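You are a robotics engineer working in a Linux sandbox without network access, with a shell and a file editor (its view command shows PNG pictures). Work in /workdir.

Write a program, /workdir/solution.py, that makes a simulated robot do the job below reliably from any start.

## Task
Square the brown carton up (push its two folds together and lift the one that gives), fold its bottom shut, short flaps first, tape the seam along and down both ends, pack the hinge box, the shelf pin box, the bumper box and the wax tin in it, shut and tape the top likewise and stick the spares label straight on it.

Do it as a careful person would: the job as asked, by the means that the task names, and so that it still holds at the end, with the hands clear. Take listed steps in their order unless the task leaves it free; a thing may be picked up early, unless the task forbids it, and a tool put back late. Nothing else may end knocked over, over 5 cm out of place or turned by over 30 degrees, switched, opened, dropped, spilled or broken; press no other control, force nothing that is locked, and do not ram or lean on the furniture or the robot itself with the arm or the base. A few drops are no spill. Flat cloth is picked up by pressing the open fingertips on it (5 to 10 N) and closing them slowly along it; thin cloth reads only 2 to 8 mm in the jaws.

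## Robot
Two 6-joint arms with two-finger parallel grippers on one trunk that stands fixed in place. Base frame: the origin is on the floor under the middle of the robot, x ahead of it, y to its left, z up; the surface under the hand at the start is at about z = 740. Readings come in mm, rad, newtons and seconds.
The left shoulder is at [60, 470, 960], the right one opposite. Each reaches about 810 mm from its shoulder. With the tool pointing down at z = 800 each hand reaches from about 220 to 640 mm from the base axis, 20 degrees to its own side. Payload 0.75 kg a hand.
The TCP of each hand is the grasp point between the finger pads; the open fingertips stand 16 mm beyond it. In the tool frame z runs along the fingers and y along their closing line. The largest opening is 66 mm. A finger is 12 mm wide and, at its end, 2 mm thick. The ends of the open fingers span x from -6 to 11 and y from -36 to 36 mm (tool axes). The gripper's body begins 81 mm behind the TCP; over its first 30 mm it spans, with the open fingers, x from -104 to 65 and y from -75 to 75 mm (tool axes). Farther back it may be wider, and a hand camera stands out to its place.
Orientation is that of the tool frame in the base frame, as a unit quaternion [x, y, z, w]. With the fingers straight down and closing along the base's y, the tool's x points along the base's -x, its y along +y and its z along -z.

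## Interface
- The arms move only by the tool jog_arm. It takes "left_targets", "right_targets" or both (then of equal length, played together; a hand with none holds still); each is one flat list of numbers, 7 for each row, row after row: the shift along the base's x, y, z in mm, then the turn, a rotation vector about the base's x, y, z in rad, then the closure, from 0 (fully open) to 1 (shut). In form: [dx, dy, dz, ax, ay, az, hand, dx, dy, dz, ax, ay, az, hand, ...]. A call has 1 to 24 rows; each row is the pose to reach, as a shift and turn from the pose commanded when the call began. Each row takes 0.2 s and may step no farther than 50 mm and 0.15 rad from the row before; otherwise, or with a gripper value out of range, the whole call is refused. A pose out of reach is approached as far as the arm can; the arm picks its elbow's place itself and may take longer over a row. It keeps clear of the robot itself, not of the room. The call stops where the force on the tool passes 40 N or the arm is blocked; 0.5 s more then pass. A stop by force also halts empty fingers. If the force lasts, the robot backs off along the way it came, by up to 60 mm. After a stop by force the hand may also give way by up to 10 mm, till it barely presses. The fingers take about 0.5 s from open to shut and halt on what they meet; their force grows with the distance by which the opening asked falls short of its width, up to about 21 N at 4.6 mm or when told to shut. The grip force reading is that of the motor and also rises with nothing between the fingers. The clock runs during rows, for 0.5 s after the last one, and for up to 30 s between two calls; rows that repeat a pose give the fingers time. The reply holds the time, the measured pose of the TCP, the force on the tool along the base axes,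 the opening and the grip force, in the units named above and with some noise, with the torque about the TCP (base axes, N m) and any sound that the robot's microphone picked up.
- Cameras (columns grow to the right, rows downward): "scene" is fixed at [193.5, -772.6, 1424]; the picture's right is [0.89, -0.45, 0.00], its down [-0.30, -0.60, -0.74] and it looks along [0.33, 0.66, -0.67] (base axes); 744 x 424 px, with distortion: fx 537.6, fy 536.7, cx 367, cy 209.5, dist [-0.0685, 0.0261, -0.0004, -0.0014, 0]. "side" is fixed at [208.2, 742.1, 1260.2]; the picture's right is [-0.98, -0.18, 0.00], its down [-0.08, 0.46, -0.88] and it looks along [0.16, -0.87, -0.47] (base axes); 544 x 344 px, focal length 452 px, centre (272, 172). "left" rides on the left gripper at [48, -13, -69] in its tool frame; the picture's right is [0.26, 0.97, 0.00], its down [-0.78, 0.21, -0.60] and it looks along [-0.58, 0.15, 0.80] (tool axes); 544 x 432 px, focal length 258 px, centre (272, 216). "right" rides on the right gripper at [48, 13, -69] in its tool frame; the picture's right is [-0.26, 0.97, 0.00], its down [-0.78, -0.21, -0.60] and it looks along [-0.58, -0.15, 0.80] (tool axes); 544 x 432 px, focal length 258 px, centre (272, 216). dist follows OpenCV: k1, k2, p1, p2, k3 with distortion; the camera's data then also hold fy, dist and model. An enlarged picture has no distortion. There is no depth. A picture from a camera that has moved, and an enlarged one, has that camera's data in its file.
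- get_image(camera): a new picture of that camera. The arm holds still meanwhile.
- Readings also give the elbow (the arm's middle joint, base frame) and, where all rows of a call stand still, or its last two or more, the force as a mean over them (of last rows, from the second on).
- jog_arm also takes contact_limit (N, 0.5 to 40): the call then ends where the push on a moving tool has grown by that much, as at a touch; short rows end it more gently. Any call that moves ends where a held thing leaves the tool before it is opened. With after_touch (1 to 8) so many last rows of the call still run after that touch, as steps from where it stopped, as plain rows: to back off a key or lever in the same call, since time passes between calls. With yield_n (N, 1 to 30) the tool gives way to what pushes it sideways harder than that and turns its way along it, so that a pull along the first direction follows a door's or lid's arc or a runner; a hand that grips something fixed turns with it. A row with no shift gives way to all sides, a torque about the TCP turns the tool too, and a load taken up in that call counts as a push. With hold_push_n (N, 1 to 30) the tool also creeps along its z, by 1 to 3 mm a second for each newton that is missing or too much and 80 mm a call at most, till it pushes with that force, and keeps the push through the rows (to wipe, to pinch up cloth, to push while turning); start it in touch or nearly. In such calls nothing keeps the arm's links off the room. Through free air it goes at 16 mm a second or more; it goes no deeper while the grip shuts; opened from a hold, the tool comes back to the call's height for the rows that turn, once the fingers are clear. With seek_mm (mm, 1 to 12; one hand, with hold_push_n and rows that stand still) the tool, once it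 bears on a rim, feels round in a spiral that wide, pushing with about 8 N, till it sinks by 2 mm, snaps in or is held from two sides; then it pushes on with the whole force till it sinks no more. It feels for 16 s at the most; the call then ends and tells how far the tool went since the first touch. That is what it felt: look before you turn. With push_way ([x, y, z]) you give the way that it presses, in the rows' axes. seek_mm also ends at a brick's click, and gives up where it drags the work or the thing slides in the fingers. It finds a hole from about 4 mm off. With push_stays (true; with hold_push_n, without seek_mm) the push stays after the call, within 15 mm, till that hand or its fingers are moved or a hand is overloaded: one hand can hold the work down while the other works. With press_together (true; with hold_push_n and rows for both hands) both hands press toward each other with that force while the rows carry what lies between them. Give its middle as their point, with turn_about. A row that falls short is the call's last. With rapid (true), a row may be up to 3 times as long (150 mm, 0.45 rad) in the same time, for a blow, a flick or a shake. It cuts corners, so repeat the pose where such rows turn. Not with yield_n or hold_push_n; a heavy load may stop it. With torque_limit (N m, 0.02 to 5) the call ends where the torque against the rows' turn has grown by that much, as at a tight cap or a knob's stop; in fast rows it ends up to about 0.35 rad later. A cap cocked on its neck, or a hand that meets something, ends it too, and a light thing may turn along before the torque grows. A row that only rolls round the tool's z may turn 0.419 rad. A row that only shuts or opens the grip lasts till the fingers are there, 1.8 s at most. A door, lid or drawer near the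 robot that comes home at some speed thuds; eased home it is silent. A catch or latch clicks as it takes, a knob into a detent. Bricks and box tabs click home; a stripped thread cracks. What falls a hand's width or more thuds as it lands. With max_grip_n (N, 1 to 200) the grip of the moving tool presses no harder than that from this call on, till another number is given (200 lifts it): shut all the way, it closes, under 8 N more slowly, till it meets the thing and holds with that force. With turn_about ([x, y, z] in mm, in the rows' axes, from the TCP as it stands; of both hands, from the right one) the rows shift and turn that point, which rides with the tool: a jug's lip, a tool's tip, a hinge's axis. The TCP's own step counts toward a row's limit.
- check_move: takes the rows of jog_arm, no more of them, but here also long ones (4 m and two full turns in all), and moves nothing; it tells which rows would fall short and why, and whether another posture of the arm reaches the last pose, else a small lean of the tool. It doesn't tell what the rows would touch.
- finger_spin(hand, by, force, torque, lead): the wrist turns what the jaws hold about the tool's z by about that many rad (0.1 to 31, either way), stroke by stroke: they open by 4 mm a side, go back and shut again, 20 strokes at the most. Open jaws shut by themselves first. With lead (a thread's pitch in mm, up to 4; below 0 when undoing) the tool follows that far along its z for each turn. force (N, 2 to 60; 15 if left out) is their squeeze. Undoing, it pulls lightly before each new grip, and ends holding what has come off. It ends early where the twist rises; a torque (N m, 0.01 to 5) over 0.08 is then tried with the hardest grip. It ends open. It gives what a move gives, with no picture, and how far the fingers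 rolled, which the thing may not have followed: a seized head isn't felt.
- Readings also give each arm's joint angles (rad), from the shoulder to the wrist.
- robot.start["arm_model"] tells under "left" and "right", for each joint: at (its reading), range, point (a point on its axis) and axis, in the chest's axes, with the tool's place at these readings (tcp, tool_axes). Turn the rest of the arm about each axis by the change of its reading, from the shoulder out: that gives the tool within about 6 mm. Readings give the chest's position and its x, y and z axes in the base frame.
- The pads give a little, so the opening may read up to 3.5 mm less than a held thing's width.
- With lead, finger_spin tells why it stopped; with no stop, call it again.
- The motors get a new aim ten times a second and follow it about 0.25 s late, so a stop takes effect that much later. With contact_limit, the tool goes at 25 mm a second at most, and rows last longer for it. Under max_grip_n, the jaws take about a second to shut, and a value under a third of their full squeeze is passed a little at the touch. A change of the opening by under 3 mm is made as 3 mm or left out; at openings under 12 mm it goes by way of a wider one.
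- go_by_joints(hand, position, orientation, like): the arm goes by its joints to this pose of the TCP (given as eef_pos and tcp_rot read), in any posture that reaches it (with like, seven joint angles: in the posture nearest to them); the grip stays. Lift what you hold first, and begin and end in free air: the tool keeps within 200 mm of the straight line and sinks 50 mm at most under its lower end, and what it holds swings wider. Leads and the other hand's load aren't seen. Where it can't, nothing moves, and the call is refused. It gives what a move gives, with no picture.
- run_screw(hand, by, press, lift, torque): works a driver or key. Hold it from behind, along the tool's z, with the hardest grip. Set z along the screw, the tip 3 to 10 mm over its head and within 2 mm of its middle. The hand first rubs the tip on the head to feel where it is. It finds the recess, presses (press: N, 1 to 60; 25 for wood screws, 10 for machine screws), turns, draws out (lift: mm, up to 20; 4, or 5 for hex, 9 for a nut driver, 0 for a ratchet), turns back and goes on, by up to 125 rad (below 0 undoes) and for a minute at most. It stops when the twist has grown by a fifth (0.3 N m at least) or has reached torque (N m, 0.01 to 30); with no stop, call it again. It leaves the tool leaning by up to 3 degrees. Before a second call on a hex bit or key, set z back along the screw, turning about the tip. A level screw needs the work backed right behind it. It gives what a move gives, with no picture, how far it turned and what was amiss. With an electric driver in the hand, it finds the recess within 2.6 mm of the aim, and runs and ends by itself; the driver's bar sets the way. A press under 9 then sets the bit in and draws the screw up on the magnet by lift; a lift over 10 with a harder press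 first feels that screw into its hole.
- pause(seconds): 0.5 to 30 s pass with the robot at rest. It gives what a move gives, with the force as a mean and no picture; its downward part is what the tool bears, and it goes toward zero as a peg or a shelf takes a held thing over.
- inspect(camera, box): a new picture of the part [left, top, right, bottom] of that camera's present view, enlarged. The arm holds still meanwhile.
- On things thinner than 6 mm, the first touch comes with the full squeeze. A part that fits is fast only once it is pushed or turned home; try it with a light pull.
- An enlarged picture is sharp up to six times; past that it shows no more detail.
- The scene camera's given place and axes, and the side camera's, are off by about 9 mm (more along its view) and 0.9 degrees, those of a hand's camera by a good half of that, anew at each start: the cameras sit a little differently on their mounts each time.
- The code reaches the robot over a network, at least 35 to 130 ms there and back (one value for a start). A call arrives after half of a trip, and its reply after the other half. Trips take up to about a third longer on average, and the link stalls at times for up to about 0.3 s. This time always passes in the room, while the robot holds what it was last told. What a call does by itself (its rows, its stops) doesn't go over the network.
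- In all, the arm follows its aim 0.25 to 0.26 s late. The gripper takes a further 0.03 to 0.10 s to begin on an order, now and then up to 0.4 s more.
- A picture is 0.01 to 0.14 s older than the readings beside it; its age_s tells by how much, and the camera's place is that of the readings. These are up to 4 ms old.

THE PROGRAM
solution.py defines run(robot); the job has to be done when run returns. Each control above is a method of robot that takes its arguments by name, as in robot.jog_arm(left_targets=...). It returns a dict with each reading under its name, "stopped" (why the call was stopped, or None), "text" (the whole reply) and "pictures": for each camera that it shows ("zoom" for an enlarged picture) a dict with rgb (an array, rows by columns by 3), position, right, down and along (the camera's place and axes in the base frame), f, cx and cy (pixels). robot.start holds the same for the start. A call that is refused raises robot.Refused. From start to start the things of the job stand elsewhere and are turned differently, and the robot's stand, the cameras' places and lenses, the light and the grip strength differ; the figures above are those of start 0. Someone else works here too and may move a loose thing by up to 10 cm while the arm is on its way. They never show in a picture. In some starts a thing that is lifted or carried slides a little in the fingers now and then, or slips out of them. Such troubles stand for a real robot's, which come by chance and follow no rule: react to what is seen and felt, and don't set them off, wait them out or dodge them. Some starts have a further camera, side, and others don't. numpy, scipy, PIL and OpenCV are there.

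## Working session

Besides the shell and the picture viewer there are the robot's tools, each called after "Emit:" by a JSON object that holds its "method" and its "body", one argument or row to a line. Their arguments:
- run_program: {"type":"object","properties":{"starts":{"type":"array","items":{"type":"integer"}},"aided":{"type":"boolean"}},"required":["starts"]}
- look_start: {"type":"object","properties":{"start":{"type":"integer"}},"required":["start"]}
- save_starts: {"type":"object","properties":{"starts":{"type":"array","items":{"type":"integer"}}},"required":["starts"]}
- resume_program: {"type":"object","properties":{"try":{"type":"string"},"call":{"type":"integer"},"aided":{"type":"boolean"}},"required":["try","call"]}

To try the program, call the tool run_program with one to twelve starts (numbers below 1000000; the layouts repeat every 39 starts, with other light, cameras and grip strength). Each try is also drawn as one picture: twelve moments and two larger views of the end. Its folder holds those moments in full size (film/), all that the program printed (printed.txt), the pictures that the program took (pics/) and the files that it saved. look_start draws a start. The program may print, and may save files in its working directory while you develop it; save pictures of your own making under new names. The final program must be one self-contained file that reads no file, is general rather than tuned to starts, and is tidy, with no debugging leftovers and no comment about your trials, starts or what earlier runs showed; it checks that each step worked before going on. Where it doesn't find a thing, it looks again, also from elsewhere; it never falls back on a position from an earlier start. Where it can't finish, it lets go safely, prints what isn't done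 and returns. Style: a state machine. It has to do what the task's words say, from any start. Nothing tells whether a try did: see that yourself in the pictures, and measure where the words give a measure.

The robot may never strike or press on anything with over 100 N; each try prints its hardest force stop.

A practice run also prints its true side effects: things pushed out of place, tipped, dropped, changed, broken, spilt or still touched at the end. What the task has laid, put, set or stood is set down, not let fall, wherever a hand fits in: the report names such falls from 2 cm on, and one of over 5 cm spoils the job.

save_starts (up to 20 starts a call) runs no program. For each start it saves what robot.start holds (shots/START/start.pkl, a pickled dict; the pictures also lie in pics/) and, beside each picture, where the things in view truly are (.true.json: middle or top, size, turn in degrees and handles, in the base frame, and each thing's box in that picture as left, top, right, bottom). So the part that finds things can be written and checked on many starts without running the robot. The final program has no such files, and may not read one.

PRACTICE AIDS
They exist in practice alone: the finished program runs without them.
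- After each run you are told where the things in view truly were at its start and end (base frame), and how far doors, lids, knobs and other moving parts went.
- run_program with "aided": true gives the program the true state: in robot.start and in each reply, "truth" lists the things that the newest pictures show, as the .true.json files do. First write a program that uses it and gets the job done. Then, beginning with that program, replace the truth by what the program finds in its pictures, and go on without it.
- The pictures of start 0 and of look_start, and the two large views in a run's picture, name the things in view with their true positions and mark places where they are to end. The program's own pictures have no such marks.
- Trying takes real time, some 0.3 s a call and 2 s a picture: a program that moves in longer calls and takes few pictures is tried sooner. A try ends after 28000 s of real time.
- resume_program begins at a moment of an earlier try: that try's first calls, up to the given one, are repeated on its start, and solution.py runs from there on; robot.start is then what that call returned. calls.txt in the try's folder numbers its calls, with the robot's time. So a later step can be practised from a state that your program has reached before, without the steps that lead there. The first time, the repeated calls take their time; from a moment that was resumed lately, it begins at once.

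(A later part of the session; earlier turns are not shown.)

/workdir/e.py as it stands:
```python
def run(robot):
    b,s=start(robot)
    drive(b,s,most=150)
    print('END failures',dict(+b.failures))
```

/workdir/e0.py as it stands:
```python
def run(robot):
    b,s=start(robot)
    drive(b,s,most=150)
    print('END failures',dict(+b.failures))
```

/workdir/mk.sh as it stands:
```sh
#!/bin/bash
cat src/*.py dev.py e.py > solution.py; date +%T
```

```bash
cd /workdir; for d in $(ls -dt runs/* | head -3); do echo $d; cut -c1-220 $d/log.txt; done
```

```text
runs/151_start239
== #706 t=0 cpu 1 fetch_label
== #719 t=1433 cpu 2 stick_label
  label in hand 0 {'name': 'spares label', 'centre': [372.0, -116.0, 845.0], 'size': [76.0, 114.0, 0.0], 'yaw': -91.0, 'tilt': 0, 'foot_top_z': [844.0, 846.0]}
== #741 t=1471 cpu 2 assess
== #741 t=1471 cpu 2 finish
The carton is packed, taped and labelled; the label is 1 degrees off the seam.
END failures {}
runs/150_start214
== #423 t=0 cpu 1 pack
  #426 confirm True shelf [338, 139, 30] err [0.4 0.4] 0
  #430 confirm True shelf [340, 140, 31] err [1.7 1. ] 1
  packed shelf [350, -156, -177] err [1.  2.7] 1 [349.0, -159.0, 799.0] 0
== #447 t=884 cpu 2 assess
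  #450 seen [ 375.5 -156.5    2. ] sh 90 [0. 0.] [-44. -44.] 0 | true c[374, -158, 792] y2.6 btf=-48 ftf=-47 lBf=90 lw=92 rBf=90
== #450 t=888 cpu 3 pack
== #450 t=888 cpu 3 relay
  #454 confirm True bumper [462, 224, 102] err [2.5 0. ] -1
  #456 confirm True bumper [462, 224, 103] err [1.9 0. ] -0
  #467 confirm True bumper [315, 52, 0] err [2.  0.4] 0
== #467 t=917 cpu 5 pack
  #470 confirm True bumper [315, 53, 0] err [2. 1.] 0
  #473 confirm True bumper [315, 53, 1] err [1.7 0.7] 1
  packed bumper [357, -158, 2] err [1.8 1.5] 0 [355.0, -159.0, 826.0] 0
== #488 t=958 cpu 6 assess
  #491 seen [ 376.5 -156.5    2. ] sh 90 [0. 0.] [-43. -43.] 0 | true c[374, -158, 792] y2.6 btf=-48 ftf=-47 lBf=90 lw=92 rBf=90
== #491 t=961 cpu 7 fold_short
END failures {}
runs/149_start236
== #539 t=0 cpu 1 recover
== #541 t=1065 cpu 1 assess
  #544 seen [ 389.5 -150.     3.8] sh 90 [90. 90.] [-41. -41.] 0 | true c[381, -154, 792] y3.8 btf=-47 ftf=-47 lBf=90 ltf=93 lw=90 rBf=90 rtf=93
== #544 t=1068 cpu 2 fold_long
== #555 t=1089 cpu 2 check_seam
   taped ..................
  #557 seen [ 385.5 -144.     2. ] sh 90 [90. 90.] [90. 90.] 0 | true c[378, -150, 792] y0.9 bBf=90 btf=90 fBf=90 ftf=90 ltf=93 rBf=90 rtf=93
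== #557 t=1091 cpu 3 fetch_gun
  #559 confirm True tape [516, -483, 349] err [10.1  4.2] 0
  #563 confirm True tape [516, -483, 350] err [10.4  3.9] 0
== #572 t=1114 cpu 3 lay_tape
  #573 hold [-59.  -17.4  20.8  49. ] centre err [11.9  4.2  2. ] tilt 50/51 yaw -15/-15
  #577 hold [-59.8 -17.4  20.8  49. ] centre err [11.1  2.5  1.8] tilt 89/91 yaw 94/92
  #580 heard: rip
  #581 heard: rip
  #582 heard: rip
  #585 hold [-59.8 -18.1  20.8  49. ] centre err [10.2  3.1  2.1] tilt 89/91 yaw 94/89
  #587 heard: rip
  #588 heard: rip
  #591 heard: rip
  #592 heard: rip
  #593 heard: rip
  #594 heard: rip
  #595 heard: rip
  #596 heard: snap
== #597 t=1165 cpu 5 return_gun
  #598 hold [-60.  -17.9  20.   49.5] centre err [11.7  3.1  1.4] tilt 91/92 yaw 88/86
  #601 hold [-61.8 -16.8  20.   49. ] centre err [11.2  3.8  3.4] tilt 34/35 yaw -11/-11
  #606 confirm True tape [514, -483, 350] err [10.5  3.6] 0
== #608 t=1183 cpu 6 assess
   taped ##########........
  #611 seen [ 386.5 -147.     1.5] sh 90 [90. 90.] [90. 90.] 0 | true c[378, -150, 792] y0.9 btf=90 ftf=90 lBf=90 ltf=93 lw=90 rBf=90 rtf=93
== #611 t=1187 cpu 7 spin
END failures {}
```

```bash
cd /workdir && rm -rf bak/src_151 && cp -r src bak/src_151 && cp e0.py e.py && ./mk.sh && python3 dry.py 0,7 -q 2>&1 | tail -8; cat src/*.py > solution.py && python3 -c "import solution" && python3 -m pyflakes solution.py 2>&1 | head; wc solution.py; awk 'length>140' solution.py | wc -l; grep -n "open(\|pickle\|truth\|import " solution.py
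```

```text
07:20:56
     pack shelf pin box 0.95 [0.5, 0.31, 0.5, 0.31, 0.48] pitch 17
The carton is packed, taped and labelled; the label is 0 degrees off the seam.
===== 7
     flat [ 399. -187.    9.] move [0. 0. 0.] station [ 379. -150.]
     square 0.98 (-10, 0, 1, (0, 25))
     square 0.96 (-10, 0, 1, (0, 25))
     pack shelf pin box 0.95 [0.5, 0.31, 0.5, 0.31, 0.48] pitch 17
The carton is packed, taped and labelled; the label is 0 degrees off the seam.
python3.13: No module named pyflakes
  2639  16876 134549 solution.py
3
16:import copy
17:import itertools
18:from collections import Counter, namedtuple
19:from contextlib import suppress
21:import cv2
22:import numpy as np
23:from scipy.spatial.transform import Rotation
```

Emit:
{"method": "run_program", "body": {
  "starts": [248,249,250,251,252,253,254,255,256,257,258,259]
}}

```text
start 248: the program ran to its end; ended at 1567 s after 780 calls; force stops 0; side effects: none; picture: runs/152_start248/film.png
truly, at the start (base frame, mm): brown carton middle [397.0, -249.0, 742.0], turned -76.0 degrees; hinge box middle [302.0, 23.0, 760.0], turned -82.0 degrees; brown carton inside top [354.0, -260.0, 828.0], turned -76.0 degrees; shelf pin box middle [412.0, -44.0, 755.0], turned 69.0 degrees; bumper box middle [301.0, 164.0, 752.0], turned -135.0 degrees; wax tin middle [399.0, 144.0, 757.0], turned -25.0 degrees; spares label middle [513.0, 92.0, 815.0], turned -59.0 degrees; label feeder middle [535.0, 105.0, 777.0], turned -59.0 degrees; brown carton left wall middle [389.0, -215.0, 749.0], turned to 2.0 degrees (shut 90.0, open 0.0); brown carton back wall middle [437.0, -414.0, 752.0], turned to 178.0 degrees (shut 90.0, open 0.0); brown carton front top flap middle [488.0, -227.0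, 742.0], turned to 0.0 degrees (shut 90.0, open 0.0); brown carton left top flap middle [476.0, -194.0, 749.0], turned to 0.0 degrees (shut 90.0, open 0.0); brown carton back top flap middle [528.0, -392.0, 752.0], turned to 0.0 degrees (shut 90.0, open 0.0); brown carton front bottom flap middle [306.0, -272.0, 742.0], turned to 0.0 degrees (shut 90.0, open 0.0); brown carton left bottom flap middle [301.0, -237.0, 749.0], turned to 0.0 degrees (shut 90.0, open 0.0); brown carton back bottom flap middle [346.0, -437.0, 752.0], turned to 0.0 degrees (shut 90.0, open 0.0)
truly, at the end (base frame, mm): brown carton middle [435.0, -155.0, 792.0], turned -89.0 degrees; hinge box middle [329.0, -155.0, 763.0], turned 1.0 degrees; brown carton inside top [348.0, -157.0, 748.0], turned -89.0 degrees; shelf pin box middle [371.0, -152.0, 798.0], turned -179.0 degrees; bumper box middle [372.0, -158.0, 826.0], turned -180.0 degrees; wax tin middle [296.0, -156.0, 800.0], turned 155.0 degrees; spares label middle [304.0, -104.0, 845.0], turned 179.0 degrees; brown carton right top flap middle [351.0, -233.0, 837.0], turned to 93.1 degrees (shut 90.0, open 0.0); brown carton right wall middle [350.0, -276.0, 792.0], turned to 92.0 degrees (shut 90.0, open 0.0); brown carton front top flap middle [392.0, -156.0, 843.0], turned to 90.3 degrees (shut 90.0, open 0.0); brown carton back top flap middle [304.0, -152.0, 843.0], turned to 90.3 degrees (shut 90.0, open 0.0); red tape gun middle [479.0, -685.0, 769.0], turned -3.0 degrees; brown carton right bottom flap middle [351.0, -233.0, 745.0], turned to 89.7 degrees (shut 90.0, open 0.0)
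truly, parts that move: brown carton left wall turns from 90 (shut) to 0 (open) degrees: 2 at the start, 2 to 135 on the way, 92 at the end; brown carton back wall turns from 90 (shut) to 0 (open) degrees: 178 at the start, 45 to 178 on the way, 88 at the end; brown carton front top flap turns from 90 (shut) to 0 (open) degrees: 0 at the start, -84.1 to 90.4 on the way, 90.3 at the end; brown carton left top flap turns from 90 (shut) to 0 (open) degrees: 0 at the start, 0 to 152.8 on the way, 92.7 at the end; brown carton back top flap turns from 90 (shut) to 0 (open) degrees: 0 at the start, -81.6 to 90.4 on the way, 90.3 at the end; brown carton front bottom flap turns from 90 (shut) to 0 (open) degrees: 0 at the start, 0 to 90.3 on the way, 90 at the end; brown carton left bottom flap turns from 90 (shut) to 0 (open) degrees: 0 at the start, 0 to 149.5 on the way, 89.7 at the end; brown carton back bottom flap turns from 90 (shut) to 0 (open) degrees: 0 at the start, -2.9 to 90.3 on the way, 90 at the end
pack: the hinge box has been moved
fetch_gun: stopped in row 5 (right hand): the held thing left the tool; the commanded pose is now the measured one
The carton is packed, taped and labelled; the label is 2 degrees off the seam.

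start 249: the program ran to its end; ended at 1382 s after 693 calls; force stops 0; side effects: none; picture: runs/152_start249/film.png
truly, at the start (base frame, mm): brown carton middle [423.0, -107.0, 742.0], turned -93.0 degrees; hinge box middle [372.0, 84.0, 760.0], turned -11.0 degrees; brown carton inside top [378.0, -105.0, 828.0], turned -93.0 degrees; shelf pin box middle [295.0, 300.0, 755.0], turned 54.0 degrees; bumper box middle [324.0, 193.0, 752.0], turned -119.0 degrees; wax tin middle [426.0, 264.0, 757.0], turned -16.0 degrees; spares label middle [547.0, 185.0, 815.0], turned -80.0 degrees; brown carton left bottom flap middle [335.0, -68.0, 749.0], turned to 0.0 degrees (shut 90.0, open 0.0); brown carton front bottom flap middle [329.0, -102.0, 742.0], turned to 0.0 degrees (shut 90.0, open 0.0); brown carton left wall middle [424.0, -72.0, 749.0], turned to 2.0 degrees (shut 90.0, open 0.0); brown carton back bottom flap middle [320.0, -272.0, 752.0], turned to 0.0 degrees (shut 90.0, open 0.0); brown carton left top flap middle [514.0, -77.0, 749.0], turned to 0.0 degrees (shut 90.0, open 0.0); brown carton back wall middle [414.0, -277.0, 752.0], turned to 178.0 degrees (shut 90.0, open 0.0); brown carton right bottom flap middle [323.0, -307.0, 745.0], turned to -0.0 degrees (shut 90.0, open 0.0); brown carton front top flap middle [516.0, -112.0, 742.0], turned to 0.0 degrees (shut 90.0, open 0.0); brown carton right wall middle [412.0, -312.0, 745.0], turned to 2.0 degrees (shut 90.0, open 0.0)
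truly, at the end (base frame, mm): brown carton middle [438.0, -158.0, 792.0], turned -89.0 degrees; hinge box middle [334.0, -157.0, 763.0], turned -179.0 degrees; brown carton inside top [351.0, -159.0, 748.0], turned -89.0 degrees; shelf pin box middle [369.0, -155.0, 798.0], turned -179.0 degrees; bumper box middle [373.0, -157.0, 826.0], turned -177.0 degrees; wax tin middle [301.0, -159.0, 800.0], turned 169.0 degrees; spares label middle [308.0, -149.0, 845.0], turned -179.0 degrees; red tape gun middle [466.0, -485.0, 769.0], turned 13.0 degrees; brown carton right top flap middle [353.0, -235.0, 837.0], turned to 92.4 degrees (shut 90.0, open 0.0); brown carton right wall middle [353.0, -278.0, 792.0], turned to 91.9 degrees (shut 90.0, open 0.0); packing tape roll middle [410.0, -693.0, 764.0], turned 90.0 degrees; brown carton front top flap middle [395.0, -158.0, 843.0], turned to 90.3 degrees (shut 90.0, open 0.0); brown carton back top flap middle [307.0, -154.0, 843.0], turned to 90.3 degrees (shut 90.0, open 0.0)
truly, parts that move: brown carton left bottom flap turns from 90 (shut) to 0 (open) degrees: 0 at the start, 0 to 148.7 on the way, 89.7 at the end; brown carton front bottom flap turns from 90 (shut) to 0 (open) degrees: 0 at the start, 0 to 90.3 on the way, 90 at the end; brown carton left wall turns from 90 (shut) to 0 (open) degrees: 2 at the start, 2 to 135 on the way, 91.9 at the end; brown carton back bottom flap turns from 90 (shut) to 0 (open) degrees: 0 at the start, -2.7 to 90.3 on the way, 90 at the end; brown carton left top flap turns from 90 (shut) to 0 (open) degrees: 0 at the start, 0 to 152.6 on the way, 92.8 at the end; brown carton back wall turns from 90 (shut) to 0 (open) degrees: 178 at the start, 45 to 178 on the way,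 88.1 at the end; brown carton right bottom flap turns from 90 (shut) to 0 (open) degrees: -0 at the start, -0 to 152.6 on the way, 89.7 at the end; brown carton front top flap turns from 90 (shut) to 0 (open) degrees: 0 at the start, -79.1 to 90.3 on the way, 90.3 at the end
The carton is packed, taped and labelled; the label is 0 degrees off the seam.

start 250: the program ran to its end; ended at 1641 s after 849 calls; force stops 0; side effects: none; picture: runs/152_start250/film.png
truly, at the start (base frame, mm): brown carton middle [413.0, -162.0, 742.0], turned -92.0 degrees; hinge box middle [424.0, 216.0, 760.0], turned -28.0 degrees; brown carton inside top [368.0, -161.0, 828.0], turned -92.0 degrees; shelf pin box middle [287.0, 36.0, 755.0], turned 76.0 degrees; bumper box middle [303.0, 149.0, 752.0], turned 25.0 degrees; wax tin middle [427.0, 27.0, 757.0], turned -41.0 degrees; spares label middle [538.0, 109.0, 815.0], turned -100.0 degrees; brown carton front bottom flap middle [319.0, -159.0, 742.0], turned to 0.0 degrees (shut 90.0, open 0.0); brown carton back bottom flap middle [313.0, -329.0, 752.0], turned to 0.0 degrees (shut 90.0, open 0.0); brown carton left bottom flap middle [324.0, -124.0, 749.0], turned to 0.0 degrees (shut 90.0, open 0.0); brown carton back wall middle [407.0, -332.0, 752.0], turned to 178.0 degrees (shut 90.0, open 0.0); brown carton left wall middle [414.0, -127.0, 749.0], turned to 2.0 degrees (shut 90.0, open 0.0); label feeder middle [564.0, 105.0, 777.0], turned -100.0 degrees; brown carton right bottom flap middle [315.0, -364.0, 745.0], turned to -0.0 degrees (shut 90.0, open 0.0); brown carton right wall middle [405.0, -367.0, 745.0], turned to 2.0 degrees (shut 90.0, open 0.0); brown carton front top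 flap middle [507.0, -166.0, 742.0], turned to 0.0 degrees (shut 90.0, open 0.0)
truly, at the end (base frame, mm): brown carton middle [431.0, -160.0, 792.0], turned -89.0 degrees; hinge box middle [329.0, -159.0, 763.0], turned -179.0 degrees; brown carton inside top [344.0, -161.0, 748.0], turned -89.0 degrees; shelf pin box middle [366.0, -157.0, 798.0], turned -179.0 degrees; bumper box middle [364.0, -156.0, 826.0], turned -179.0 degrees; wax tin middle [294.0, -160.0, 800.0], turned 139.0 degrees; spares label middle [302.0, -150.0, 845.0], turned -179.0 degrees; red tape gun middle [433.0, -537.0, 769.0], turned 31.0 degrees; brown carton right top flap middle [347.0, -237.0, 837.0], turned to 92.7 degrees (shut 90.0, open 0.0); brown carton right wall middle [346.0, -280.0, 792.0], turned to 91.9 degrees (shut 90.0, open 0.0); brown carton front top flap middle [388.0, -161.0, 843.0], turned to 90.3 degrees (shut 90.0, open 0.0); brown carton back top flap middle [300.0, -156.0, 843.0], turned to 90.3 degrees (shut 90.0, open 0.0); brown carton right bottom flap middle [347.0, -237.0, 745.0], turned to 89.7 degrees (shut 90.0, open 0.0); packing tape roll middle [410.0, -743.0, 764.0], turned 90.0 degrees
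truly, parts that move: brown carton front bottom flap turns from 90 (shut) to 0 (open) degrees: 0 at the start, 0 to 90.4 on the way, 90 at the end; brown carton back bottom flap turns from 90 (shut) to 0 (open) degrees: 0 at the start, -3 to 90.4 on the way, 90 at the end; brown carton left bottom flap turns from 90 (shut) to 0 (open) degrees: 0 at the start, 0 to 153.2 on the way, 89.7 at the end; brown carton back wall turns from 90 (shut) to 0 (open) degrees: 178 at the start, 45 to 178 on the way, 88.1 at the end; brown carton left wall turns from 90 (shut) to 0 (open) degrees: 2 at the start, 2 to 135 on the way, 91.9 at the end; brown carton right bottom flap turns from 90 (shut) to 0 (open) degrees: -0 at the start, -0 to 152.7 on the way, 89.7 at the end; brown carton right wall turns from 90 (shut) to 0 (open) degrees: 2 at the start, 2 to 135 on the way, 91.9 at the end; brown carton front top flap turns from 90 (shut) to 0 (open) degrees: 0 at the start, -82.3 to 90.4 on the way, 90.3 at the end
relay: stopped in row 6 (left hand): the held thing left the tool; the commanded pose is now the measured one
The carton is packed, taped and labelled; the label is 0 degrees off the seam.

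start 251: the program ran to its end; ended at 1363 s after 713 calls; force stops 0; side effects: none; picture: runs/152_start251/film.png
truly, at the start (base frame, mm): brown carton middle [423.0, -142.0, 742.0], turned -113.0 degrees; hinge box middle [375.0, 111.0, 760.0], turned 97.0 degrees; brown carton inside top [382.0, -124.0, 828.0], turned -113.0 degrees; shelf pin box middle [288.0, 243.0, 755.0], turned 89.0 degrees; bumper box middle [384.0, 278.0, 752.0], turned 110.0 degrees; wax tin middle [497.0, 197.0, 757.0], turned -62.0 degrees; spares label middle [609.0, 106.0, 815.0], turned -63.0 degrees; brown carton front bottom flap middle [336.0, -105.0, 742.0], turned to 0.0 degrees (shut 90.0, open 0.0); brown carton left bottom flap middle [354.0, -74.0, 749.0], turned to 0.0 degrees (shut 90.0, open 0.0); brown carton back bottom flap middle [270.0, -261.0, 752.0], turned to 0.0 degrees (shut 90.0, open 0.0); brown carton left wall middle [436.0, -109.0, 749.0], turned to 2.0 degrees (shut 90.0, open 0.0); brown carton back wall middle [356.0, -298.0, 752.0], turned to 178.0 degrees (shut 90.0, open 0.0); brown carton right bottom flap middle [260.0, -295.0, 745.0], turned to -0.0 degrees (shut 90.0, open 0.0); brown carton right wall middle [342.0, -330.0, 745.0], turned to 2.0 degrees (shut 90.0, open 0.0); brown carton left top flap middle [519.0, -144.0, 749.0], turned to 0.0 degrees (shut 90.0, open 0.0); brown carton front top flap middle [509.0, -178.0, 742.0], turned to 0.0 degrees (shut 90.0, open 0.0)
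truly, at the end (base frame, mm): brown carton middle [436.0, -156.0, 792.0], turned -89.0 degrees; hinge box middle [336.0, -158.0, 763.0], turned -178.0 degrees; brown carton inside top [350.0, -159.0, 748.0], turned -89.0 degrees; shelf pin box middle [374.0, -156.0, 798.0], turned -179.0 degrees; bumper box middle [371.0, -155.0, 826.0], turned -178.0 degrees; wax tin middle [299.0, -158.0, 800.0], turned 120.0 degrees; spares label middle [306.0, -151.0, 845.0], turned -179.0 degrees; red tape gun middle [457.0, -509.0, 769.0], turned 7.0 degrees; brown carton right top flap middle [353.0, -235.0, 837.0], turned to 93.0 degrees (shut 90.0, open 0.0); brown carton right wall middle [353.0, -278.0, 792.0], turned to 91.6 degrees (shut 90.0, open 0.0); brown carton front top flap middle [393.0, -157.0, 843.0], turned to 90.2 degrees (shut 90.0, open 0.0); packing tape roll middle [410.0, -693.0, 764.0], turned 90.0 degrees; brown carton back top flap middle [306.0, -155.0, 843.0], turned to 90.3 degrees (shut 90.0, open 0.0); brown carton right bottom flap middle [353.0, -235.0, 745.0], turned to 89.7 degrees (shut 90.0, open 0.0)
truly, parts that move: brown carton front bottom flap turns from 90 (shut) to 0 (open) degrees: 0 at the start, 0 to 90.4 on the way, 90 at the end; brown carton left bottom flap turns from 90 (shut) to 0 (open) degrees: 0 at the start, 0 to 151.9 on the way, 89.7 at the end; brown carton back bottom flap turns from 90 (shut) to 0 (open) degrees: 0 at the start, -2.7 to 90.4 on the way, 90 at the end; brown carton left wall turns from 90 (shut) to 0 (open) degrees: 2 at the start, 2 to 135 on the way, 91.6 at the end; brown carton back wall turns from 90 (shut) to 0 (open) degrees: 178 at the start, 45 to 178 on the way, 88.4 at the end; brown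 carton right bottom flap turns from 90 (shut) to 0 (open) degrees: -0 at the start, -0 to 152.7 on the way, 89.7 at the end; brown carton right wall turns from 90 (shut) to 0 (open) degrees: 2 at the start, 2 to 135 on the way, 91.6 at the end; brown carton left top flap turns from 90 (shut) to 0 (open) degrees: 0 at the start, 0 to 152.4 on the way, 92.6 at the end
The carton is packed, taped and labelled; the label is 0 degrees off the seam.

start 252: the program ran to its end; ended at 1340 s after 710 calls; force stops 0; side effects: none; picture: runs/152_start252/film.png
truly, at the start (base frame, mm): brown carton middle [410.0, -148.0, 742.0], turned -90.0 degrees; hinge box middle [320.0, 52.0, 760.0], turned -1.0 degrees; brown carton inside top [365.0, -148.0, 828.0], turned -90.0 degrees; shelf pin box middle [449.0, 139.0, 755.0], turned 91.0 degrees; bumper box middle [396.0, 238.0, 752.0], turned 52.0 degrees; wax tin middle [421.0, 31.0, 757.0], turned -32.0 degrees; spares label middle [555.0, 92.0, 815.0], turned -90.0 degrees; brown carton left bottom flap middle [320.0, -113.0, 749.0], turned to 0.0 degrees (shut 90.0, open 0.0); brown carton front bottom flap middle [316.0, -148.0, 742.0], turned to 0.0 degrees (shut 90.0, open 0.0); brown carton left wall middle [410.0, -113.0, 749.0], turned to 2.0 degrees (shut 90.0, open 0.0); label feeder middle [581.0, 92.0, 777.0], turned -90.0 degrees; brown carton back bottom flap middle [316.0, -318.0, 752.0], turned to 0.0 degrees (shut 90.0, open 0.0); brown carton back wall middle [410.0, -318.0, 752.0], turned to 178.0 degrees (shut 90.0, open 0.0); brown carton right bottom flap middle [320.0, -353.0, 745.0], turned to -0.0 degrees (shut 90.0, open 0.0); brown carton left top flap middle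 [500.0, -113.0, 749.0], turned to 0.0 degrees (shut 90.0, open 0.0); brown carton front top flap middle [504.0, -148.0, 742.0], turned to 0.0 degrees (shut 90.0, open 0.0)
truly, at the end (base frame, mm): brown carton middle [444.0, -157.0, 792.0], turned -88.0 degrees; hinge box middle [344.0, -161.0, 763.0], turned -179.0 degrees; brown carton inside top [357.0, -160.0, 748.0], turned -88.0 degrees; shelf pin box middle [383.0, -158.0, 798.0], turned -178.0 degrees; bumper box middle [380.0, -157.0, 826.0], turned -178.0 degrees; wax tin middle [311.0, -159.0, 800.0], turned 149.0 degrees; spares label middle [315.0, -152.0, 845.0], turned -179.0 degrees; brown carton right top flap middle [361.0, -236.0, 837.0], turned to 92.7 degrees (shut 90.0, open 0.0); red tape gun middle [431.0, -575.0, 769.0], turned 9.0 degrees; brown carton right wall middle [361.0, -279.0, 792.0], turned to 91.9 degrees (shut 90.0, open 0.0); brown carton front top flap middle [401.0, -159.0, 843.0], turned to 90.3 degrees (shut 90.0, open 0.0); brown carton back top flap middle [313.0, -156.0, 843.0], turned to 90.3 degrees (shut 90.0, open 0.0); packing tape roll middle [410.0, -743.0, 764.0], turned 90.0 degrees
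truly, parts that move: brown carton left bottom flap turns from 90 (shut) to 0 (open) degrees: 0 at the start, 0 to 150.6 on the way, 89.7 at the end; brown carton front bottom flap turns from 90 (shut) to 0 (open) degrees: 0 at the start, 0 to 90.3 on the way, 90 at the end; brown carton left wall turns from 90 (shut) to 0 (open) degrees: 2 at the start, 2 to 135 on the way, 91.9 at the end; brown carton back bottom flap turns from 90 (shut) to 0 (open) degrees: 0 at the start, -2.9 to 90.3 on the way, 90 at the end; brown carton back wall turns from 90 (shut) to 0 (open) degrees: 178 at the start, 45 to 178 on the way, 88.1 at the end; brown carton right bottom flap turns from 90 (shut) to 0 (open) degrees: -0 at the start, -0 to 152.4 on the way, 89.7 at the end; brown carton left top flap turns from 90 (shut) to 0 (open) degrees: 0 at the start, 0 to 152.5 on the way, 92.8 at the end; brown carton front top flap turns from 90 (shut) to 0 (open) degrees: 0 at the start, -81.7 to 90.4 on the way, 90.3 at the end
The carton is packed, taped and labelled; the label is 0 degrees off the seam.

start 253: the program ran to its end; ended at 1331 s after 699 calls; force stops 0; side effects: none; picture: runs/152_start253/film.png
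truly, at the start (base frame, mm): hinge box middle [474.0, 45.0, 760.0], turned -76.0 degrees; brown carton inside top [447.0, -175.0, 828.0], turned -105.0 degrees; shelf pin box middle [359.0, 86.0, 755.0], turned 35.0 degrees; bumper box middle [460.0, 224.0, 752.0], turned -77.0 degrees; wax tin middle [359.0, 214.0, 757.0], turned -110.0 degrees; spares label middle [582.0, 127.0, 815.0], turned -107.0 degrees; brown carton front bottom flap middle [399.0, -162.0, 742.0], turned to 0.0 degrees (shut 90.0, open 0.0); brown carton back bottom flap middle [354.0, -326.0, 752.0], turned to 0.0 degrees (shut 90.0, open 0.0); brown carton left bottom flap middle [412.0, -129.0, 749.0], turned to 0.0 degrees (shut 90.0, open 0.0); brown carton right bottom flap middle [349.0, -361.0, 745.0], turned to -0.0 degrees (shut 90.0, open 0.0); brown carton left wall middle [499.0, -153.0, 749.0], turned to 2.0 degrees (shut 90.0, open 0.0); brown carton back wall middle [445.0, -351.0, 752.0], turned to 178.0 degrees (shut 90.0, open 0.0); brown carton front top flap middle [580.0, -211.0, 742.0], turned to 0.0 degrees (shut 90.0, open 0.0); brown carton left top flap middle [586.0, -177.0, 749.0], turned to 0.0 degrees (shut 90.0, open 0.0); brown carton back top flap middle [535.0, -375.0, 752.0], turned to 0.0 degrees (shut 90.0, open 0.0); label feeder middle [607.0, 120.0, 777.0], turned -107.0 degrees
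truly, at the end (base frame, mm): brown carton middle [464.0, -156.0, 792.0], turned -88.0 degrees; hinge box middle [362.0, -157.0, 763.0], turned 2.0 degrees; brown carton inside top [377.0, -159.0, 748.0], turned -88.0 degrees; shelf pin box middle [398.0, -155.0, 798.0], turned 2.0 degrees; bumper box middle [398.0, -154.0, 826.0], turned 2.0 degrees; wax tin middle [332.0, -160.0, 800.0], turned 11.0 degrees; spares label middle [335.0, -152.0, 845.0], turned -178.0 degrees; brown carton right top flap middle [381.0, -234.0, 837.0], turned to 92.5 degrees (shut 90.0, open 0.0); brown carton right wall middle [381.0, -278.0, 792.0], turned to 92.0 degrees (shut 90.0, open 0.0); red tape gun middle [548.0, -605.0, 769.0], turned 24.0 degrees; brown carton front top flap middle [421.0, -158.0, 843.0], turned to 90.2 degrees (shut 90.0, open 0.0); brown carton back top flap middle [334.0, -154.0, 843.0], turned to 90.3 degrees (shut 90.0, open 0.0); brown carton right bottom flap middle [381.0, -234.0, 745.0], turned to 89.7 degrees (shut 90.0, open 0.0)
truly, parts that move: brown carton front bottom flap turns from 90 (shut) to 0 (open) degrees: 0 at the start, 0 to 90.3 on the way, 90 at the end; brown carton back bottom flap turns from 90 (shut) to 0 (open) degrees: 0 at the start, -0.1 to 90.3 on the way, 90 at the end; brown carton left bottom flap turns from 90 (shut) to 0 (open) degrees: 0 at the start, 0 to 151.2 on the way, 89.7 at the end; brown carton right bottom flap turns from 90 (shut) to 0 (open) degrees: -0 at the start, -0 to 150.8 on the way, 89.7 at the end; brown carton left wall turns from 90 (shut) to 0 (open) degrees: 2 at the start, 2 to 135 on the way, 92 at the end; brown carton back wall turns from 90 (shut) to 0 (open) degrees: 178 at the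 start, 45 to 178 on the way, 88 at the end; brown carton front top flap turns from 90 (shut) to 0 (open) degrees: 0 at the start, -80.1 to 90.4 on the way, 90.2 at the end; brown carton left top flap turns from 90 (shut) to 0 (open) degrees: 0 at the start, 0 to 152.6 on the way, 92.8 at the end
The carton is packed, taped and labelled; the label is 0 degrees off the seam.

start 254: the program ran to its end; ended at 1418 s after 730 calls; force stops 0; side effects: none; picture: runs/152_start254/film.png
truly, at the start (base frame, mm): brown carton middle [397.0, -127.0, 742.0], turned -81.0 degrees; hinge box middle [308.0, 109.0, 760.0], turned -178.0 degrees; brown carton inside top [353.0, -134.0, 828.0], turned -81.0 degrees; shelf pin box middle [477.0, 91.0, 755.0], turned -130.0 degrees; bumper box middle [338.0, 223.0, 752.0], turned -51.0 degrees; wax tin middle [469.0, 223.0, 757.0], turned 151.0 degrees; spares label middle [597.0, 144.0, 815.0], turned -91.0 degrees; brown carton left bottom flap middle [303.0, -107.0, 749.0], turned to 0.0 degrees (shut 90.0, open 0.0); brown carton left wall middle [392.0, -93.0, 749.0], turned to 2.0 degrees (shut 90.0, open 0.0); brown carton front bottom flap middle [305.0, -142.0, 742.0], turned to 0.0 degrees (shut 90.0, open 0.0); brown carton left top flap middle [480.0, -78.0, 749.0], turned to 0.0 degrees (shut 90.0, open 0.0); brown carton front top flap middle [490.0, -112.0, 742.0], turned to 0.0 degrees (shut 90.0, open 0.0); brown carton back bottom flap middle [332.0, -310.0, 752.0], turned to 0.0 degrees (shut 90.0, open 0.0); brown carton back wall middle [425.0, -295.0, 752.0], turned to 178.0 degrees (shut 90.0, open 0.0); brown carton back top flap middle [517.0, -280.0, 752.0], turned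 to 0.0 degrees (shut 90.0, open 0.0); label feeder middle [623.0, 144.0, 777.0], turned -91.0 degrees
truly, at the end (base frame, mm): brown carton middle [435.0, -159.0, 792.0], turned -89.0 degrees; hinge box middle [334.0, -157.0, 763.0], turned 2.0 degrees; brown carton inside top [348.0, -161.0, 748.0], turned -89.0 degrees; shelf pin box middle [370.0, -158.0, 798.0], turned 1.0 degrees; bumper box middle [369.0, -158.0, 826.0], turned -178.0 degrees; wax tin middle [301.0, -157.0, 800.0], turned -27.0 degrees; spares label middle [301.0, -154.0, 845.0], turned -180.0 degrees; brown carton right top flap middle [351.0, -237.0, 838.0], turned to 91.3 degrees (shut 90.0, open 0.0); red tape gun middle [480.0, -510.0, 769.0], turned 2.0 degrees; brown carton right wall middle [351.0, -280.0, 792.0], turned to 91.8 degrees (shut 90.0, open 0.0); brown carton front top flap middle [391.0, -160.0, 843.0], turned to 90.1 degrees (shut 90.0, open 0.0); packing tape roll middle [410.0, -693.0, 764.0], turned 90.0 degrees; brown carton back top flap middle [304.0, -156.0, 843.0], turned to 90.3 degrees (shut 90.0, open 0.0)
truly, parts that move: brown carton left bottom flap turns from 90 (shut) to 0 (open) degrees: 0 at the start, 0 to 153.3 on the way, 89.7 at the end; brown carton left wall turns from 90 (shut) to 0 (open) degrees: 2 at the start, 2 to 135 on the way, 91.8 at the end; brown carton front bottom flap turns from 90 (shut) to 0 (open) degrees: 0 at the start, 0 to 90.4 on the way, 90 at the end; brown carton left top flap turns from 90 (shut) to 0 (open) degrees: 0 at the start, 0 to 152.3 on the way, 92.6 at the end; brown carton front top flap turns from 90 (shut) to 0 (open) degrees: 0 at the start, -83.3 to 90.3 on the way, 90.1 at the end; brown carton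 back bottom flap turns from 90 (shut) to 0 (open) degrees: 0 at the start, -2.8 to 90.4 on the way, 90 at the end; brown carton back wall turns from 90 (shut) to 0 (open) degrees: 178 at the start, 45 to 178 on the way, 88.2 at the end; brown carton back top flap turns from 90 (shut) to 0 (open) degrees: 0 at the start, -80.1 to 90.4 on the way, 90.3 at the end
relay: the wax tin has been moved
The carton is packed, taped and labelled; the label is 1 degrees off the seam.

start 255: the program ran to its end; ended at 1597 s after 816 calls; force stops 0; side effects: none; picture: runs/152_start255/film.png
truly, at the start (base frame, mm): brown carton middle [438.0, -166.0, 742.0], turned -85.0 degrees; hinge box middle [307.0, 57.0, 760.0], turned 79.0 degrees; brown carton inside top [394.0, -170.0, 828.0], turned -85.0 degrees; shelf pin box middle [310.0, 194.0, 755.0], turned -76.0 degrees; bumper box middle [407.0, 219.0, 752.0], turned -25.0 degrees; wax tin middle [440.0, 39.0, 757.0], turned -69.0 degrees; spares label middle [602.0, 47.0, 815.0], turned -77.0 degrees; brown carton left bottom flap middle [346.0, -139.0, 749.0], turned to 0.0 degrees (shut 90.0, open 0.0); brown carton front bottom flap middle [345.0, -175.0, 742.0], turned to 0.0 degrees (shut 90.0, open 0.0); brown carton left wall middle [435.0, -131.0, 749.0], turned to 2.0 degrees (shut 90.0, open 0.0); brown carton back bottom flap middle [360.0, -344.0, 752.0], turned to 0.0 degrees (shut 90.0, open 0.0); brown carton back wall middle [453.0, -336.0, 752.0], turned to 178.0 degrees (shut 90.0, open 0.0); brown carton right bottom flap middle [367.0, -378.0, 745.0], turned to -0.0 degrees (shut 90.0, open 0.0); brown carton left top flap middle [525.0, -124.0, 749.0], turned to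 0.0 degrees (shut 90.0, open 0.0); brown carton front top flap middle [532.0, -158.0, 742.0], turned to 0.0 degrees (shut 90.0, open 0.0); brown carton right wall middle [456.0, -371.0, 745.0], turned to 2.0 degrees (shut 90.0, open 0.0)
truly, at the end (base frame, mm): brown carton middle [434.0, -154.0, 792.0], turned -88.0 degrees; hinge box middle [335.0, -155.0, 763.0], turned -178.0 degrees; brown carton inside top [347.0, -158.0, 748.0], turned -88.0 degrees; shelf pin box middle [370.0, -153.0, 798.0], turned -177.0 degrees; bumper box middle [368.0, -153.0, 826.0], turned -177.0 degrees; wax tin middle [299.0, -157.0, 800.0], turned 113.0 degrees; spares label middle [305.0, -147.0, 845.0], turned -177.0 degrees; brown carton right top flap middle [351.0, -233.0, 837.0], turned to 92.6 degrees (shut 90.0, open 0.0); red tape gun middle [471.0, -556.0, 769.0], turned 15.0 degrees; brown carton right wall middle [351.0, -276.0, 792.0], turned to 92.0 degrees (shut 90.0, open 0.0); brown carton front top flap middle [391.0, -156.0, 843.0], turned to 90.3 degrees (shut 90.0, open 0.0); brown carton back top flap middle [303.0, -153.0, 843.0], turned to 90.3 degrees (shut 90.0, open 0.0); brown carton right bottom flap middle [351.0, -233.0, 745.0], turned to 89.7 degrees (shut 90.0, open 0.0); packing tape roll middle [410.0, -743.0, 764.0], turned 90.0 degrees
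truly, parts that move: brown carton left bottom flap turns from 90 (shut) to 0 (open) degrees: 0 at the start, 0 to 149.2 on the way, 89.7 at the end; brown carton front bottom flap turns from 90 (shut) to 0 (open) degrees: 0 at the start, 0 to 90.3 on the way, 90 at the end; brown carton left wall turns from 90 (shut) to 0 (open) degrees: 2 at the start, 2 to 135 on the way, 92 at the end; brown carton back bottom flap turns from 90 (shut) to 0 (open) degrees: 0 at the start, -2.7 to 90.3 on the way, 90 at the end; brown carton back wall turns from 90 (shut) to 0 (open) degrees: 178 at the start, 45 to 178 on the way, 88 at the end; brown carton right bottom flap turns from 90 (shut) to 0 (open) degrees: -0 at the start, -0 to 150.5 on the way, 89.7 at the end; brown carton left top flap turns from 90 (shut) to 0 (open) degrees: 0 at the start, 0 to 152.3 on the way, 92.6 at the end; brown carton front top flap turns from 90 (shut) to 0 (open) degrees: 0 at the start, -87 to 90.4 on the way, 90.3 at the end
crack: the carton does not open
relay: the shelf pin box has been moved
relay: stopped in row 9 (left hand): the held thing left the tool; the commanded pose is now the measured one
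The carton is packed, taped and labelled; the label is 1 degrees off the seam.

start 256: the program ran to its end; ended at 1339 s after 691 calls; force stops 0; side effects: none; picture: runs/152_start256/film.png
truly, at the start (base frame, mm): brown carton middle [386.0, -99.0, 742.0], turned -89.0 degrees; hinge box middle [289.0, 343.0, 760.0], turned 102.0 degrees; brown carton inside top [342.0, -100.0, 828.0], turned -89.0 degrees; shelf pin box middle [326.0, 141.0, 755.0], turned -10.0 degrees; bumper box middle [411.0, 390.0, 752.0], turned -31.0 degrees; wax tin middle [386.0, 225.0, 757.0], turned 115.0 degrees; spares label middle [597.0, 184.0, 815.0], turned -77.0 degrees; brown carton left bottom flap middle [296.0, -66.0, 749.0], turned to 0.0 degrees (shut 90.0, open 0.0); brown carton left wall middle [386.0, -64.0, 749.0], turned to 2.0 degrees (shut 90.0, open 0.0); brown carton front bottom flap middle [292.0, -101.0, 742.0], turned to 0.0 degrees (shut 90.0, open 0.0); brown carton left top flap middle [475.0, -63.0, 749.0], turned to 0.0 degrees (shut 90.0, open 0.0); brown carton front top flap middle [480.0, -98.0, 742.0], turned to 0.0 degrees (shut 90.0, open 0.0); brown carton back bottom flap middle [296.0, -271.0, 752.0], turned to 0.0 degrees (shut 90.0, open 0.0); brown carton back wall middle [390.0, -269.0, 752.0], turned to 178.0 degrees (shut 90.0, open 0.0); brown carton back top flap middle [484.0, -267.0, 752.0], turned to 0.0 degrees (shut 90.0, open 0.0); label feeder middle [622.0, 190.0, 777.0], turned -77.0 degrees
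truly, at the end (base frame, mm): brown carton middle [446.0, -154.0, 792.0], turned -88.0 degrees; hinge box middle [346.0, -154.0, 763.0], turned -177.0 degrees; brown carton inside top [360.0, -158.0, 748.0], turned -88.0 degrees; shelf pin box middle [381.0, -155.0, 798.0], turned -177.0 degrees; bumper box middle [376.0, -153.0, 826.0], turned 2.0 degrees; wax tin middle [310.0, -158.0, 800.0], turned -62.0 degrees; spares label middle [313.0, -150.0, 845.0], turned -178.0 degrees; red tape gun middle [453.0, -468.0, 769.0], turned 15.0 degrees; brown carton right top flap middle [364.0, -233.0, 837.0], turned to 92.5 degrees (shut 90.0, open 0.0); brown carton right wall middle [365.0, -276.0, 792.0], turned to 92.0 degrees (shut 90.0, open 0.0); packing tape roll middle [410.0, -643.0, 764.0], turned 90.0 degrees; brown carton front top flap middle [403.0, -156.0, 843.0], turned to 90.3 degrees (shut 90.0, open 0.0); brown carton back top flap middle [316.0, -154.0, 843.0], turned to 90.3 degrees (shut 90.0, open 0.0)
truly, parts that move: brown carton left bottom flap turns from 90 (shut) to 0 (open) degrees: 0 at the start, 0 to 152.5 on the way, 89.7 at the end; brown carton left wall turns from 90 (shut) to 0 (open) degrees: 2 at the start, 2 to 135 on the way, 92 at the end; brown carton front bottom flap turns from 90 (shut) to 0 (open) degrees: 0 at the start, 0 to 90.4 on the way, 90 at the end; brown carton left top flap turns from 90 (shut) to 0 (open) degrees: 0 at the start, 0 to 152.4 on the way, 92.7 at the end; brown carton front top flap turns from 90 (shut) to 0 (open) degrees: 0 at the start, -78.5 to 90.3 on the way, 90.3 at the end; brown carton back bottom flap turns from 90 (shut) to 0 (open) degrees: 0 at the start, -2.7 to 90.4 on the way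, 90 at the end; brown carton back wall turns from 90 (shut) to 0 (open) degrees: 178 at the start, 45 to 178 on the way, 88 at the end; brown carton back top flap turns from 90 (shut) to 0 (open) degrees: 0 at the start, -80.9 to 90.4 on the way, 90.3 at the end
The carton is packed, taped and labelled; the label is 0 degrees off the seam.

start 257: the program ran to its end; ended at 1388 s after 722 calls; force stops 0; side effects: none; picture: runs/152_start257/film.png
truly, at the start (base frame, mm): brown carton middle [440.0, -131.0, 742.0], turned -98.0 degrees; hinge box middle [348.0, 102.0, 760.0], turned -5.0 degrees; brown carton inside top [396.0, -125.0, 828.0], turned -98.0 degrees; shelf pin box middle [300.0, 228.0, 755.0], turned 172.0 degrees; bumper box middle [574.0, 23.0, 752.0], turned -28.0 degrees; wax tin middle [386.0, 292.0, 757.0], turned 111.0 degrees; spares label middle [555.0, 142.0, 815.0], turned -90.0 degrees; brown carton left bottom flap middle [356.0, -84.0, 749.0], turned to 0.0 degrees (shut 90.0, open 0.0); brown carton front bottom flap middle [347.0, -118.0, 742.0], turned to 0.0 degrees (shut 90.0, open 0.0); brown carton left wall middle [445.0, -96.0, 749.0], turned to 2.0 degrees (shut 90.0, open 0.0); brown carton back bottom flap middle [323.0, -286.0, 752.0], turned to 0.0 degrees (shut 90.0, open 0.0); brown carton back wall middle [416.0, -299.0, 752.0], turned to 178.0 degrees (shut 90.0, open 0.0); brown carton right bottom flap middle [322.0, -322.0, 745.0], turned to -0.0 degrees (shut 90.0, open 0.0); label feeder middle [581.0, 142.0, 777.0], turned -90.0 degrees; brown carton left top flap middle [534.0, -109.0, 749.0], turned to 0.0 degrees (shut 90.0, open 0.0); brown carton right wall middle [411.0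, -334.0, 745.0], turned to 2.0 degrees (shut 90.0, open 0.0)
truly, at the end (base frame, mm): brown carton middle [428.0, -162.0, 792.0], turned -89.0 degrees; hinge box middle [327.0, -162.0, 763.0], turned -179.0 degrees; brown carton inside top [342.0, -163.0, 748.0], turned -89.0 degrees; shelf pin box middle [359.0, -161.0, 798.0], turned -178.0 degrees; bumper box middle [354.0, -161.0, 828.0], turned 179.0 degrees; wax tin middle [292.0, -163.0, 801.0], turned -68.0 degrees; spares label middle [298.0, -153.0, 845.0], turned -179.0 degrees; red tape gun middle [428.0, -528.0, 769.0], turned 9.0 degrees; brown carton right top flap middle [344.0, -239.0, 837.0], turned to 92.4 degrees (shut 90.0, open 0.0); brown carton right wall middle [344.0, -282.0, 792.0], turned to 92.0 degrees (shut 90.0, open 0.0); brown carton front top flap middle [385.0, -162.0, 843.0], turned to 90.1 degrees (shut 90.0, open 0.0); packing tape roll middle [410.0, -693.0, 764.0], turned 90.0 degrees; brown carton back top flap middle [298.0, -158.0, 843.0], turned to 89.4 degrees (shut 90.0, open 0.0)
truly, parts that move: brown carton left bottom flap turns from 90 (shut) to 0 (open) degrees: 0 at the start, 0 to 151.4 on the way, 89.7 at the end; brown carton front bottom flap turns from 90 (shut) to 0 (open) degrees: 0 at the start, 0 to 90.3 on the way, 90 at the end; brown carton left wall turns from 90 (shut) to 0 (open) degrees: 2 at the start, 2 to 135 on the way, 92 at the end; brown carton back bottom flap turns from 90 (shut) to 0 (open) degrees: 0 at the start, 0 to 90.3 on the way, 90 at the end; brown carton back wall turns from 90 (shut) to 0 (open) degrees: 178 at the start, 45 to 178 on the way, 88 at the end; brown carton right bottom flap turns from 90 (shut) to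 0 (open) degrees: -0 at the start, -0 to 151 on the way, 89.7 at the end; brown carton left top flap turns from 90 (shut) to 0 (open) degrees: 0 at the start, 0 to 152.2 on the way, 92.3 at the end; brown carton right wall turns from 90 (shut) to 0 (open) degrees: 2 at the start, 2 to 135 on the way, 92 at the end
relay: the hinge box has been moved
The carton is packed, taped and labelled; the label is 0 degrees off the seam.

start 258: the program ran to its end; ended at 1516 s after 750 calls; force stops 0; side effects: none; picture: runs/152_start258/film.png
truly, at the start (base frame, mm): brown carton middle [475.0, -124.0, 742.0], turned -97.0 degrees; hinge box middle [498.0, 55.0, 760.0], turned -1.0 degrees; brown carton inside top [431.0, -118.0, 828.0], turned -97.0 degrees; shelf pin box middle [438.0, 278.0, 755.0], turned 58.0 degrees; bumper box middle [413.0, 177.0, 752.0], turned -24.0 degrees; wax tin middle [310.0, 272.0, 757.0], turned -1.0 degrees; spares label middle [605.0, 142.0, 815.0], turned -90.0 degrees; brown carton left bottom flap middle [390.0, -78.0, 749.0], turned to 0.0 degrees (shut 90.0, open 0.0); brown carton front bottom flap middle [382.0, -112.0, 742.0], turned to 0.0 degrees (shut 90.0, open 0.0); brown carton back bottom flap middle [362.0, -281.0, 752.0], turned to 0.0 degrees (shut 90.0, open 0.0); brown carton left wall middle [479.0, -89.0, 749.0], turned to 2.0 degrees (shut 90.0, open 0.0); brown carton right bottom flap middle [361.0, -316.0, 745.0], turned to -0.0 degrees (shut 90.0, open 0.0); brown carton back wall middle [455.0, -292.0, 752.0], turned to 178.0 degrees (shut 90.0, open 0.0); brown carton right wall middle [451.0, -327.0, 745.0], turned to 2.0 degrees (shut 90.0, open 0.0); brown carton left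 top flap middle [569.0, -99.0, 749.0], turned to 0.0 degrees (shut 90.0, open 0.0); brown carton front top flap middle [568.0, -135.0, 742.0], turned to 0.0 degrees (shut 90.0, open 0.0)
truly, at the end (base frame, mm): brown carton middle [464.0, -150.0, 792.0], turned -88.0 degrees; hinge box middle [360.0, -148.0, 763.0], turned -178.0 degrees; brown carton inside top [377.0, -152.0, 748.0], turned -88.0 degrees; shelf pin box middle [396.0, -150.0, 798.0], turned 2.0 degrees; bumper box middle [397.0, -149.0, 826.0], turned -177.0 degrees; wax tin middle [329.0, -151.0, 800.0], turned -178.0 degrees; spares label middle [333.0, -144.0, 845.0], turned -178.0 degrees; brown carton right top flap middle [381.0, -228.0, 837.0], turned to 92.6 degrees (shut 90.0, open 0.0); red tape gun middle [477.0, -527.0, 769.0], turned 9.0 degrees; brown carton right wall middle [380.0, -271.0, 792.0], turned to 92.0 degrees (shut 90.0, open 0.0); brown carton front top flap middle [420.0, -151.0, 843.0], turned to 90.1 degrees (shut 90.0, open 0.0); brown carton back top flap middle [333.0, -148.0, 843.0], turned to 90.3 degrees (shut 90.0, open 0.0); packing tape roll middle [460.0, -693.0, 764.0], turned 90.0 degrees
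truly, parts that move: brown carton left bottom flap turns from 90 (shut) to 0 (open) degrees: 0 at the start, 0 to 152.6 on the way, 89.7 at the end; brown carton front bottom flap turns from 90 (shut) to 0 (open) degrees: 0 at the start, 0 to 90.3 on the way, 90 at the end; brown carton back bottom flap turns from 90 (shut) to 0 (open) degrees: 0 at the start, 0 to 90.4 on the way, 90 at the end; brown carton left wall turns from 90 (shut) to 0 (open) degrees: 2 at the start, 2 to 135 on the way, 92 at the end; brown carton right bottom flap turns from 90 (shut) to 0 (open) degrees: -0 at the start, -0 to 152.4 on the way, 89.7 at the end; brown carton back wall turns from 90 (shut) to 0 (open) degrees: 178 at the start, 45 to 178 on the way, 88 at the end; brown carton right wall turns from 90 (shut) to 0 (open) degrees: 2 at the start, 2 to 135 on the way, 92 at the end; brown carton left top flap turns from 90 (shut) to 0 (open) degrees: 0 at the start, 0 to 152.5 on the way, 92.8 at the end
The carton is packed, taped and labelled; the label is 0 degrees off the seam.

start 259: the program ran to its end; ended at 1025 s after 486 calls; force stops 0; side effects: none; picture: runs/152_start259/film.png
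truly, at the start (base frame, mm): brown carton middle [447.0, -67.0, 742.0], turned -76.0 degrees; hinge box middle [359.0, 291.0, 760.0], turned -82.0 degrees; brown carton inside top [404.0, -78.0, 828.0], turned -76.0 degrees; shelf pin box middle [412.0, 120.0, 755.0], turned 124.0 degrees; bumper box middle [481.0, 260.0, 752.0], turned -109.0 degrees; wax tin middle [301.0, 138.0, 757.0], turned 44.0 degrees; spares label middle [596.0, 183.0, 815.0], turned -82.0 degrees; brown carton left bottom flap middle [352.0, -55.0, 749.0], turned to 0.0 degrees (shut 90.0, open 0.0); brown carton front bottom flap middle [356.0, -90.0, 742.0], turned to 0.0 degrees (shut 90.0, open 0.0); brown carton left wall middle [439.0, -33.0, 749.0], turned to 2.0 degrees (shut 90.0, open 0.0); label feeder middle [622.0, 187.0, 777.0], turned -82.0 degrees; brown carton back bottom flap middle [398.0, -255.0, 752.0], turned to 0.0 degrees (shut 90.0, open 0.0); brown carton right bottom flap middle [410.0, -288.0, 745.0], turned to -0.0 degrees (shut 90.0, open 0.0); brown carton left top flap middle [526.0, -11.0, 749.0], turned to 0.0 degrees (shut 90.0, open 0.0); brown carton back wall middle [489.0, -232.0, 752.0], turned to 178.0 degrees (shut 90.0, open 0.0); brown carton front top flap middle [538.0, -44.0, 742.0], turned to 0.0 degrees (shut 90.0, open 0.0)
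truly, at the end (base frame, mm): brown carton middle [264.0, -154.0, 792.0], turned 94.0 degrees; hinge box middle [366.0, -150.0, 764.0], turned -177.0 degrees; brown carton inside top [351.0, -148.0, 748.0], turned 94.0 degrees; shelf pin box middle [296.0, 141.0, 755.0], turned 120.0 degrees; bumper box middle [481.0, 260.0, 752.0], turned -109.0 degrees; wax tin middle [228.0, 150.0, 757.0], turned 54.0 degrees; spares label middle [596.0, 183.0, 815.0], turned -82.0 degrees; brown carton left top flap middle [360.0, -272.0, 882.0], turned to -0.0 degrees (shut 90.0, open 0.0); red tape gun middle [437.0, -463.0, 769.0], turned 15.0 degrees; brown carton left wall middle [360.0, -272.0, 792.0], turned to 92.0 degrees (shut 90.0, open 0.0); packing tape roll middle [410.0, -643.0, 764.0], turned 90.0 degrees; brown carton back top flap middle [470.0, -145.0, 872.0], turned to -48.6 degrees (shut 90.0, open 0.0); brown carton front top flap middle [232.0, -156.0, 872.0], turned to -48.2 degrees (shut 90.0, open 0.0); brown carton left bottom flap middle [358.0, -229.0, 746.0], turned to 90.0 degrees (shut 90.0, open 0.0)
truly, parts that move: brown carton left bottom flap turns from 90 (shut) to 0 (open) degrees: 0 at the start, 0 to 149.8 on the way, 90 at the end; brown carton front bottom flap turns from 90 (shut) to 0 (open) degrees: 0 at the start, 0 to 90.3 on the way, 90.2 at the end; brown carton left wall turns from 90 (shut) to 0 (open) degrees: 2 at the start, 2 to 135 on the way, 92 at the end; brown carton back bottom flap turns from 90 (shut) to 0 (open) degrees: 0 at the start, -3.4 to 90.3 on the way, 90.2 at the end; brown carton right bottom flap turns from 90 (shut) to 0 (open) degrees: -0 at the start, -0 to 150.8 on the way, 90 at the end; brown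 carton left top flap turns from 90 (shut) to 0 (open) degrees: 0 at the start, 0 to 0 on the way, -0 at the end; brown carton back wall turns from 90 (shut) to 0 (open) degrees: 178 at the start, 45 to 178 on the way, 88 at the end; brown carton front top flap turns from 90 (shut) to 0 (open) degrees: 0 at the start, -82.8 to 1.8 on the way, -48.2 at the end
relay: the wax tin is not where it was
relay: the wax tin is not where it was
relay: the wax tin is not where it was
relay: the wax tin is not where it was
relay: the wax tin is not where it was
relay: the wax tin is not where it was
Not done: packing the wax tin, packing the shelf pin box, packing the bumper box, shutting and taping the top, sticking the label on
```

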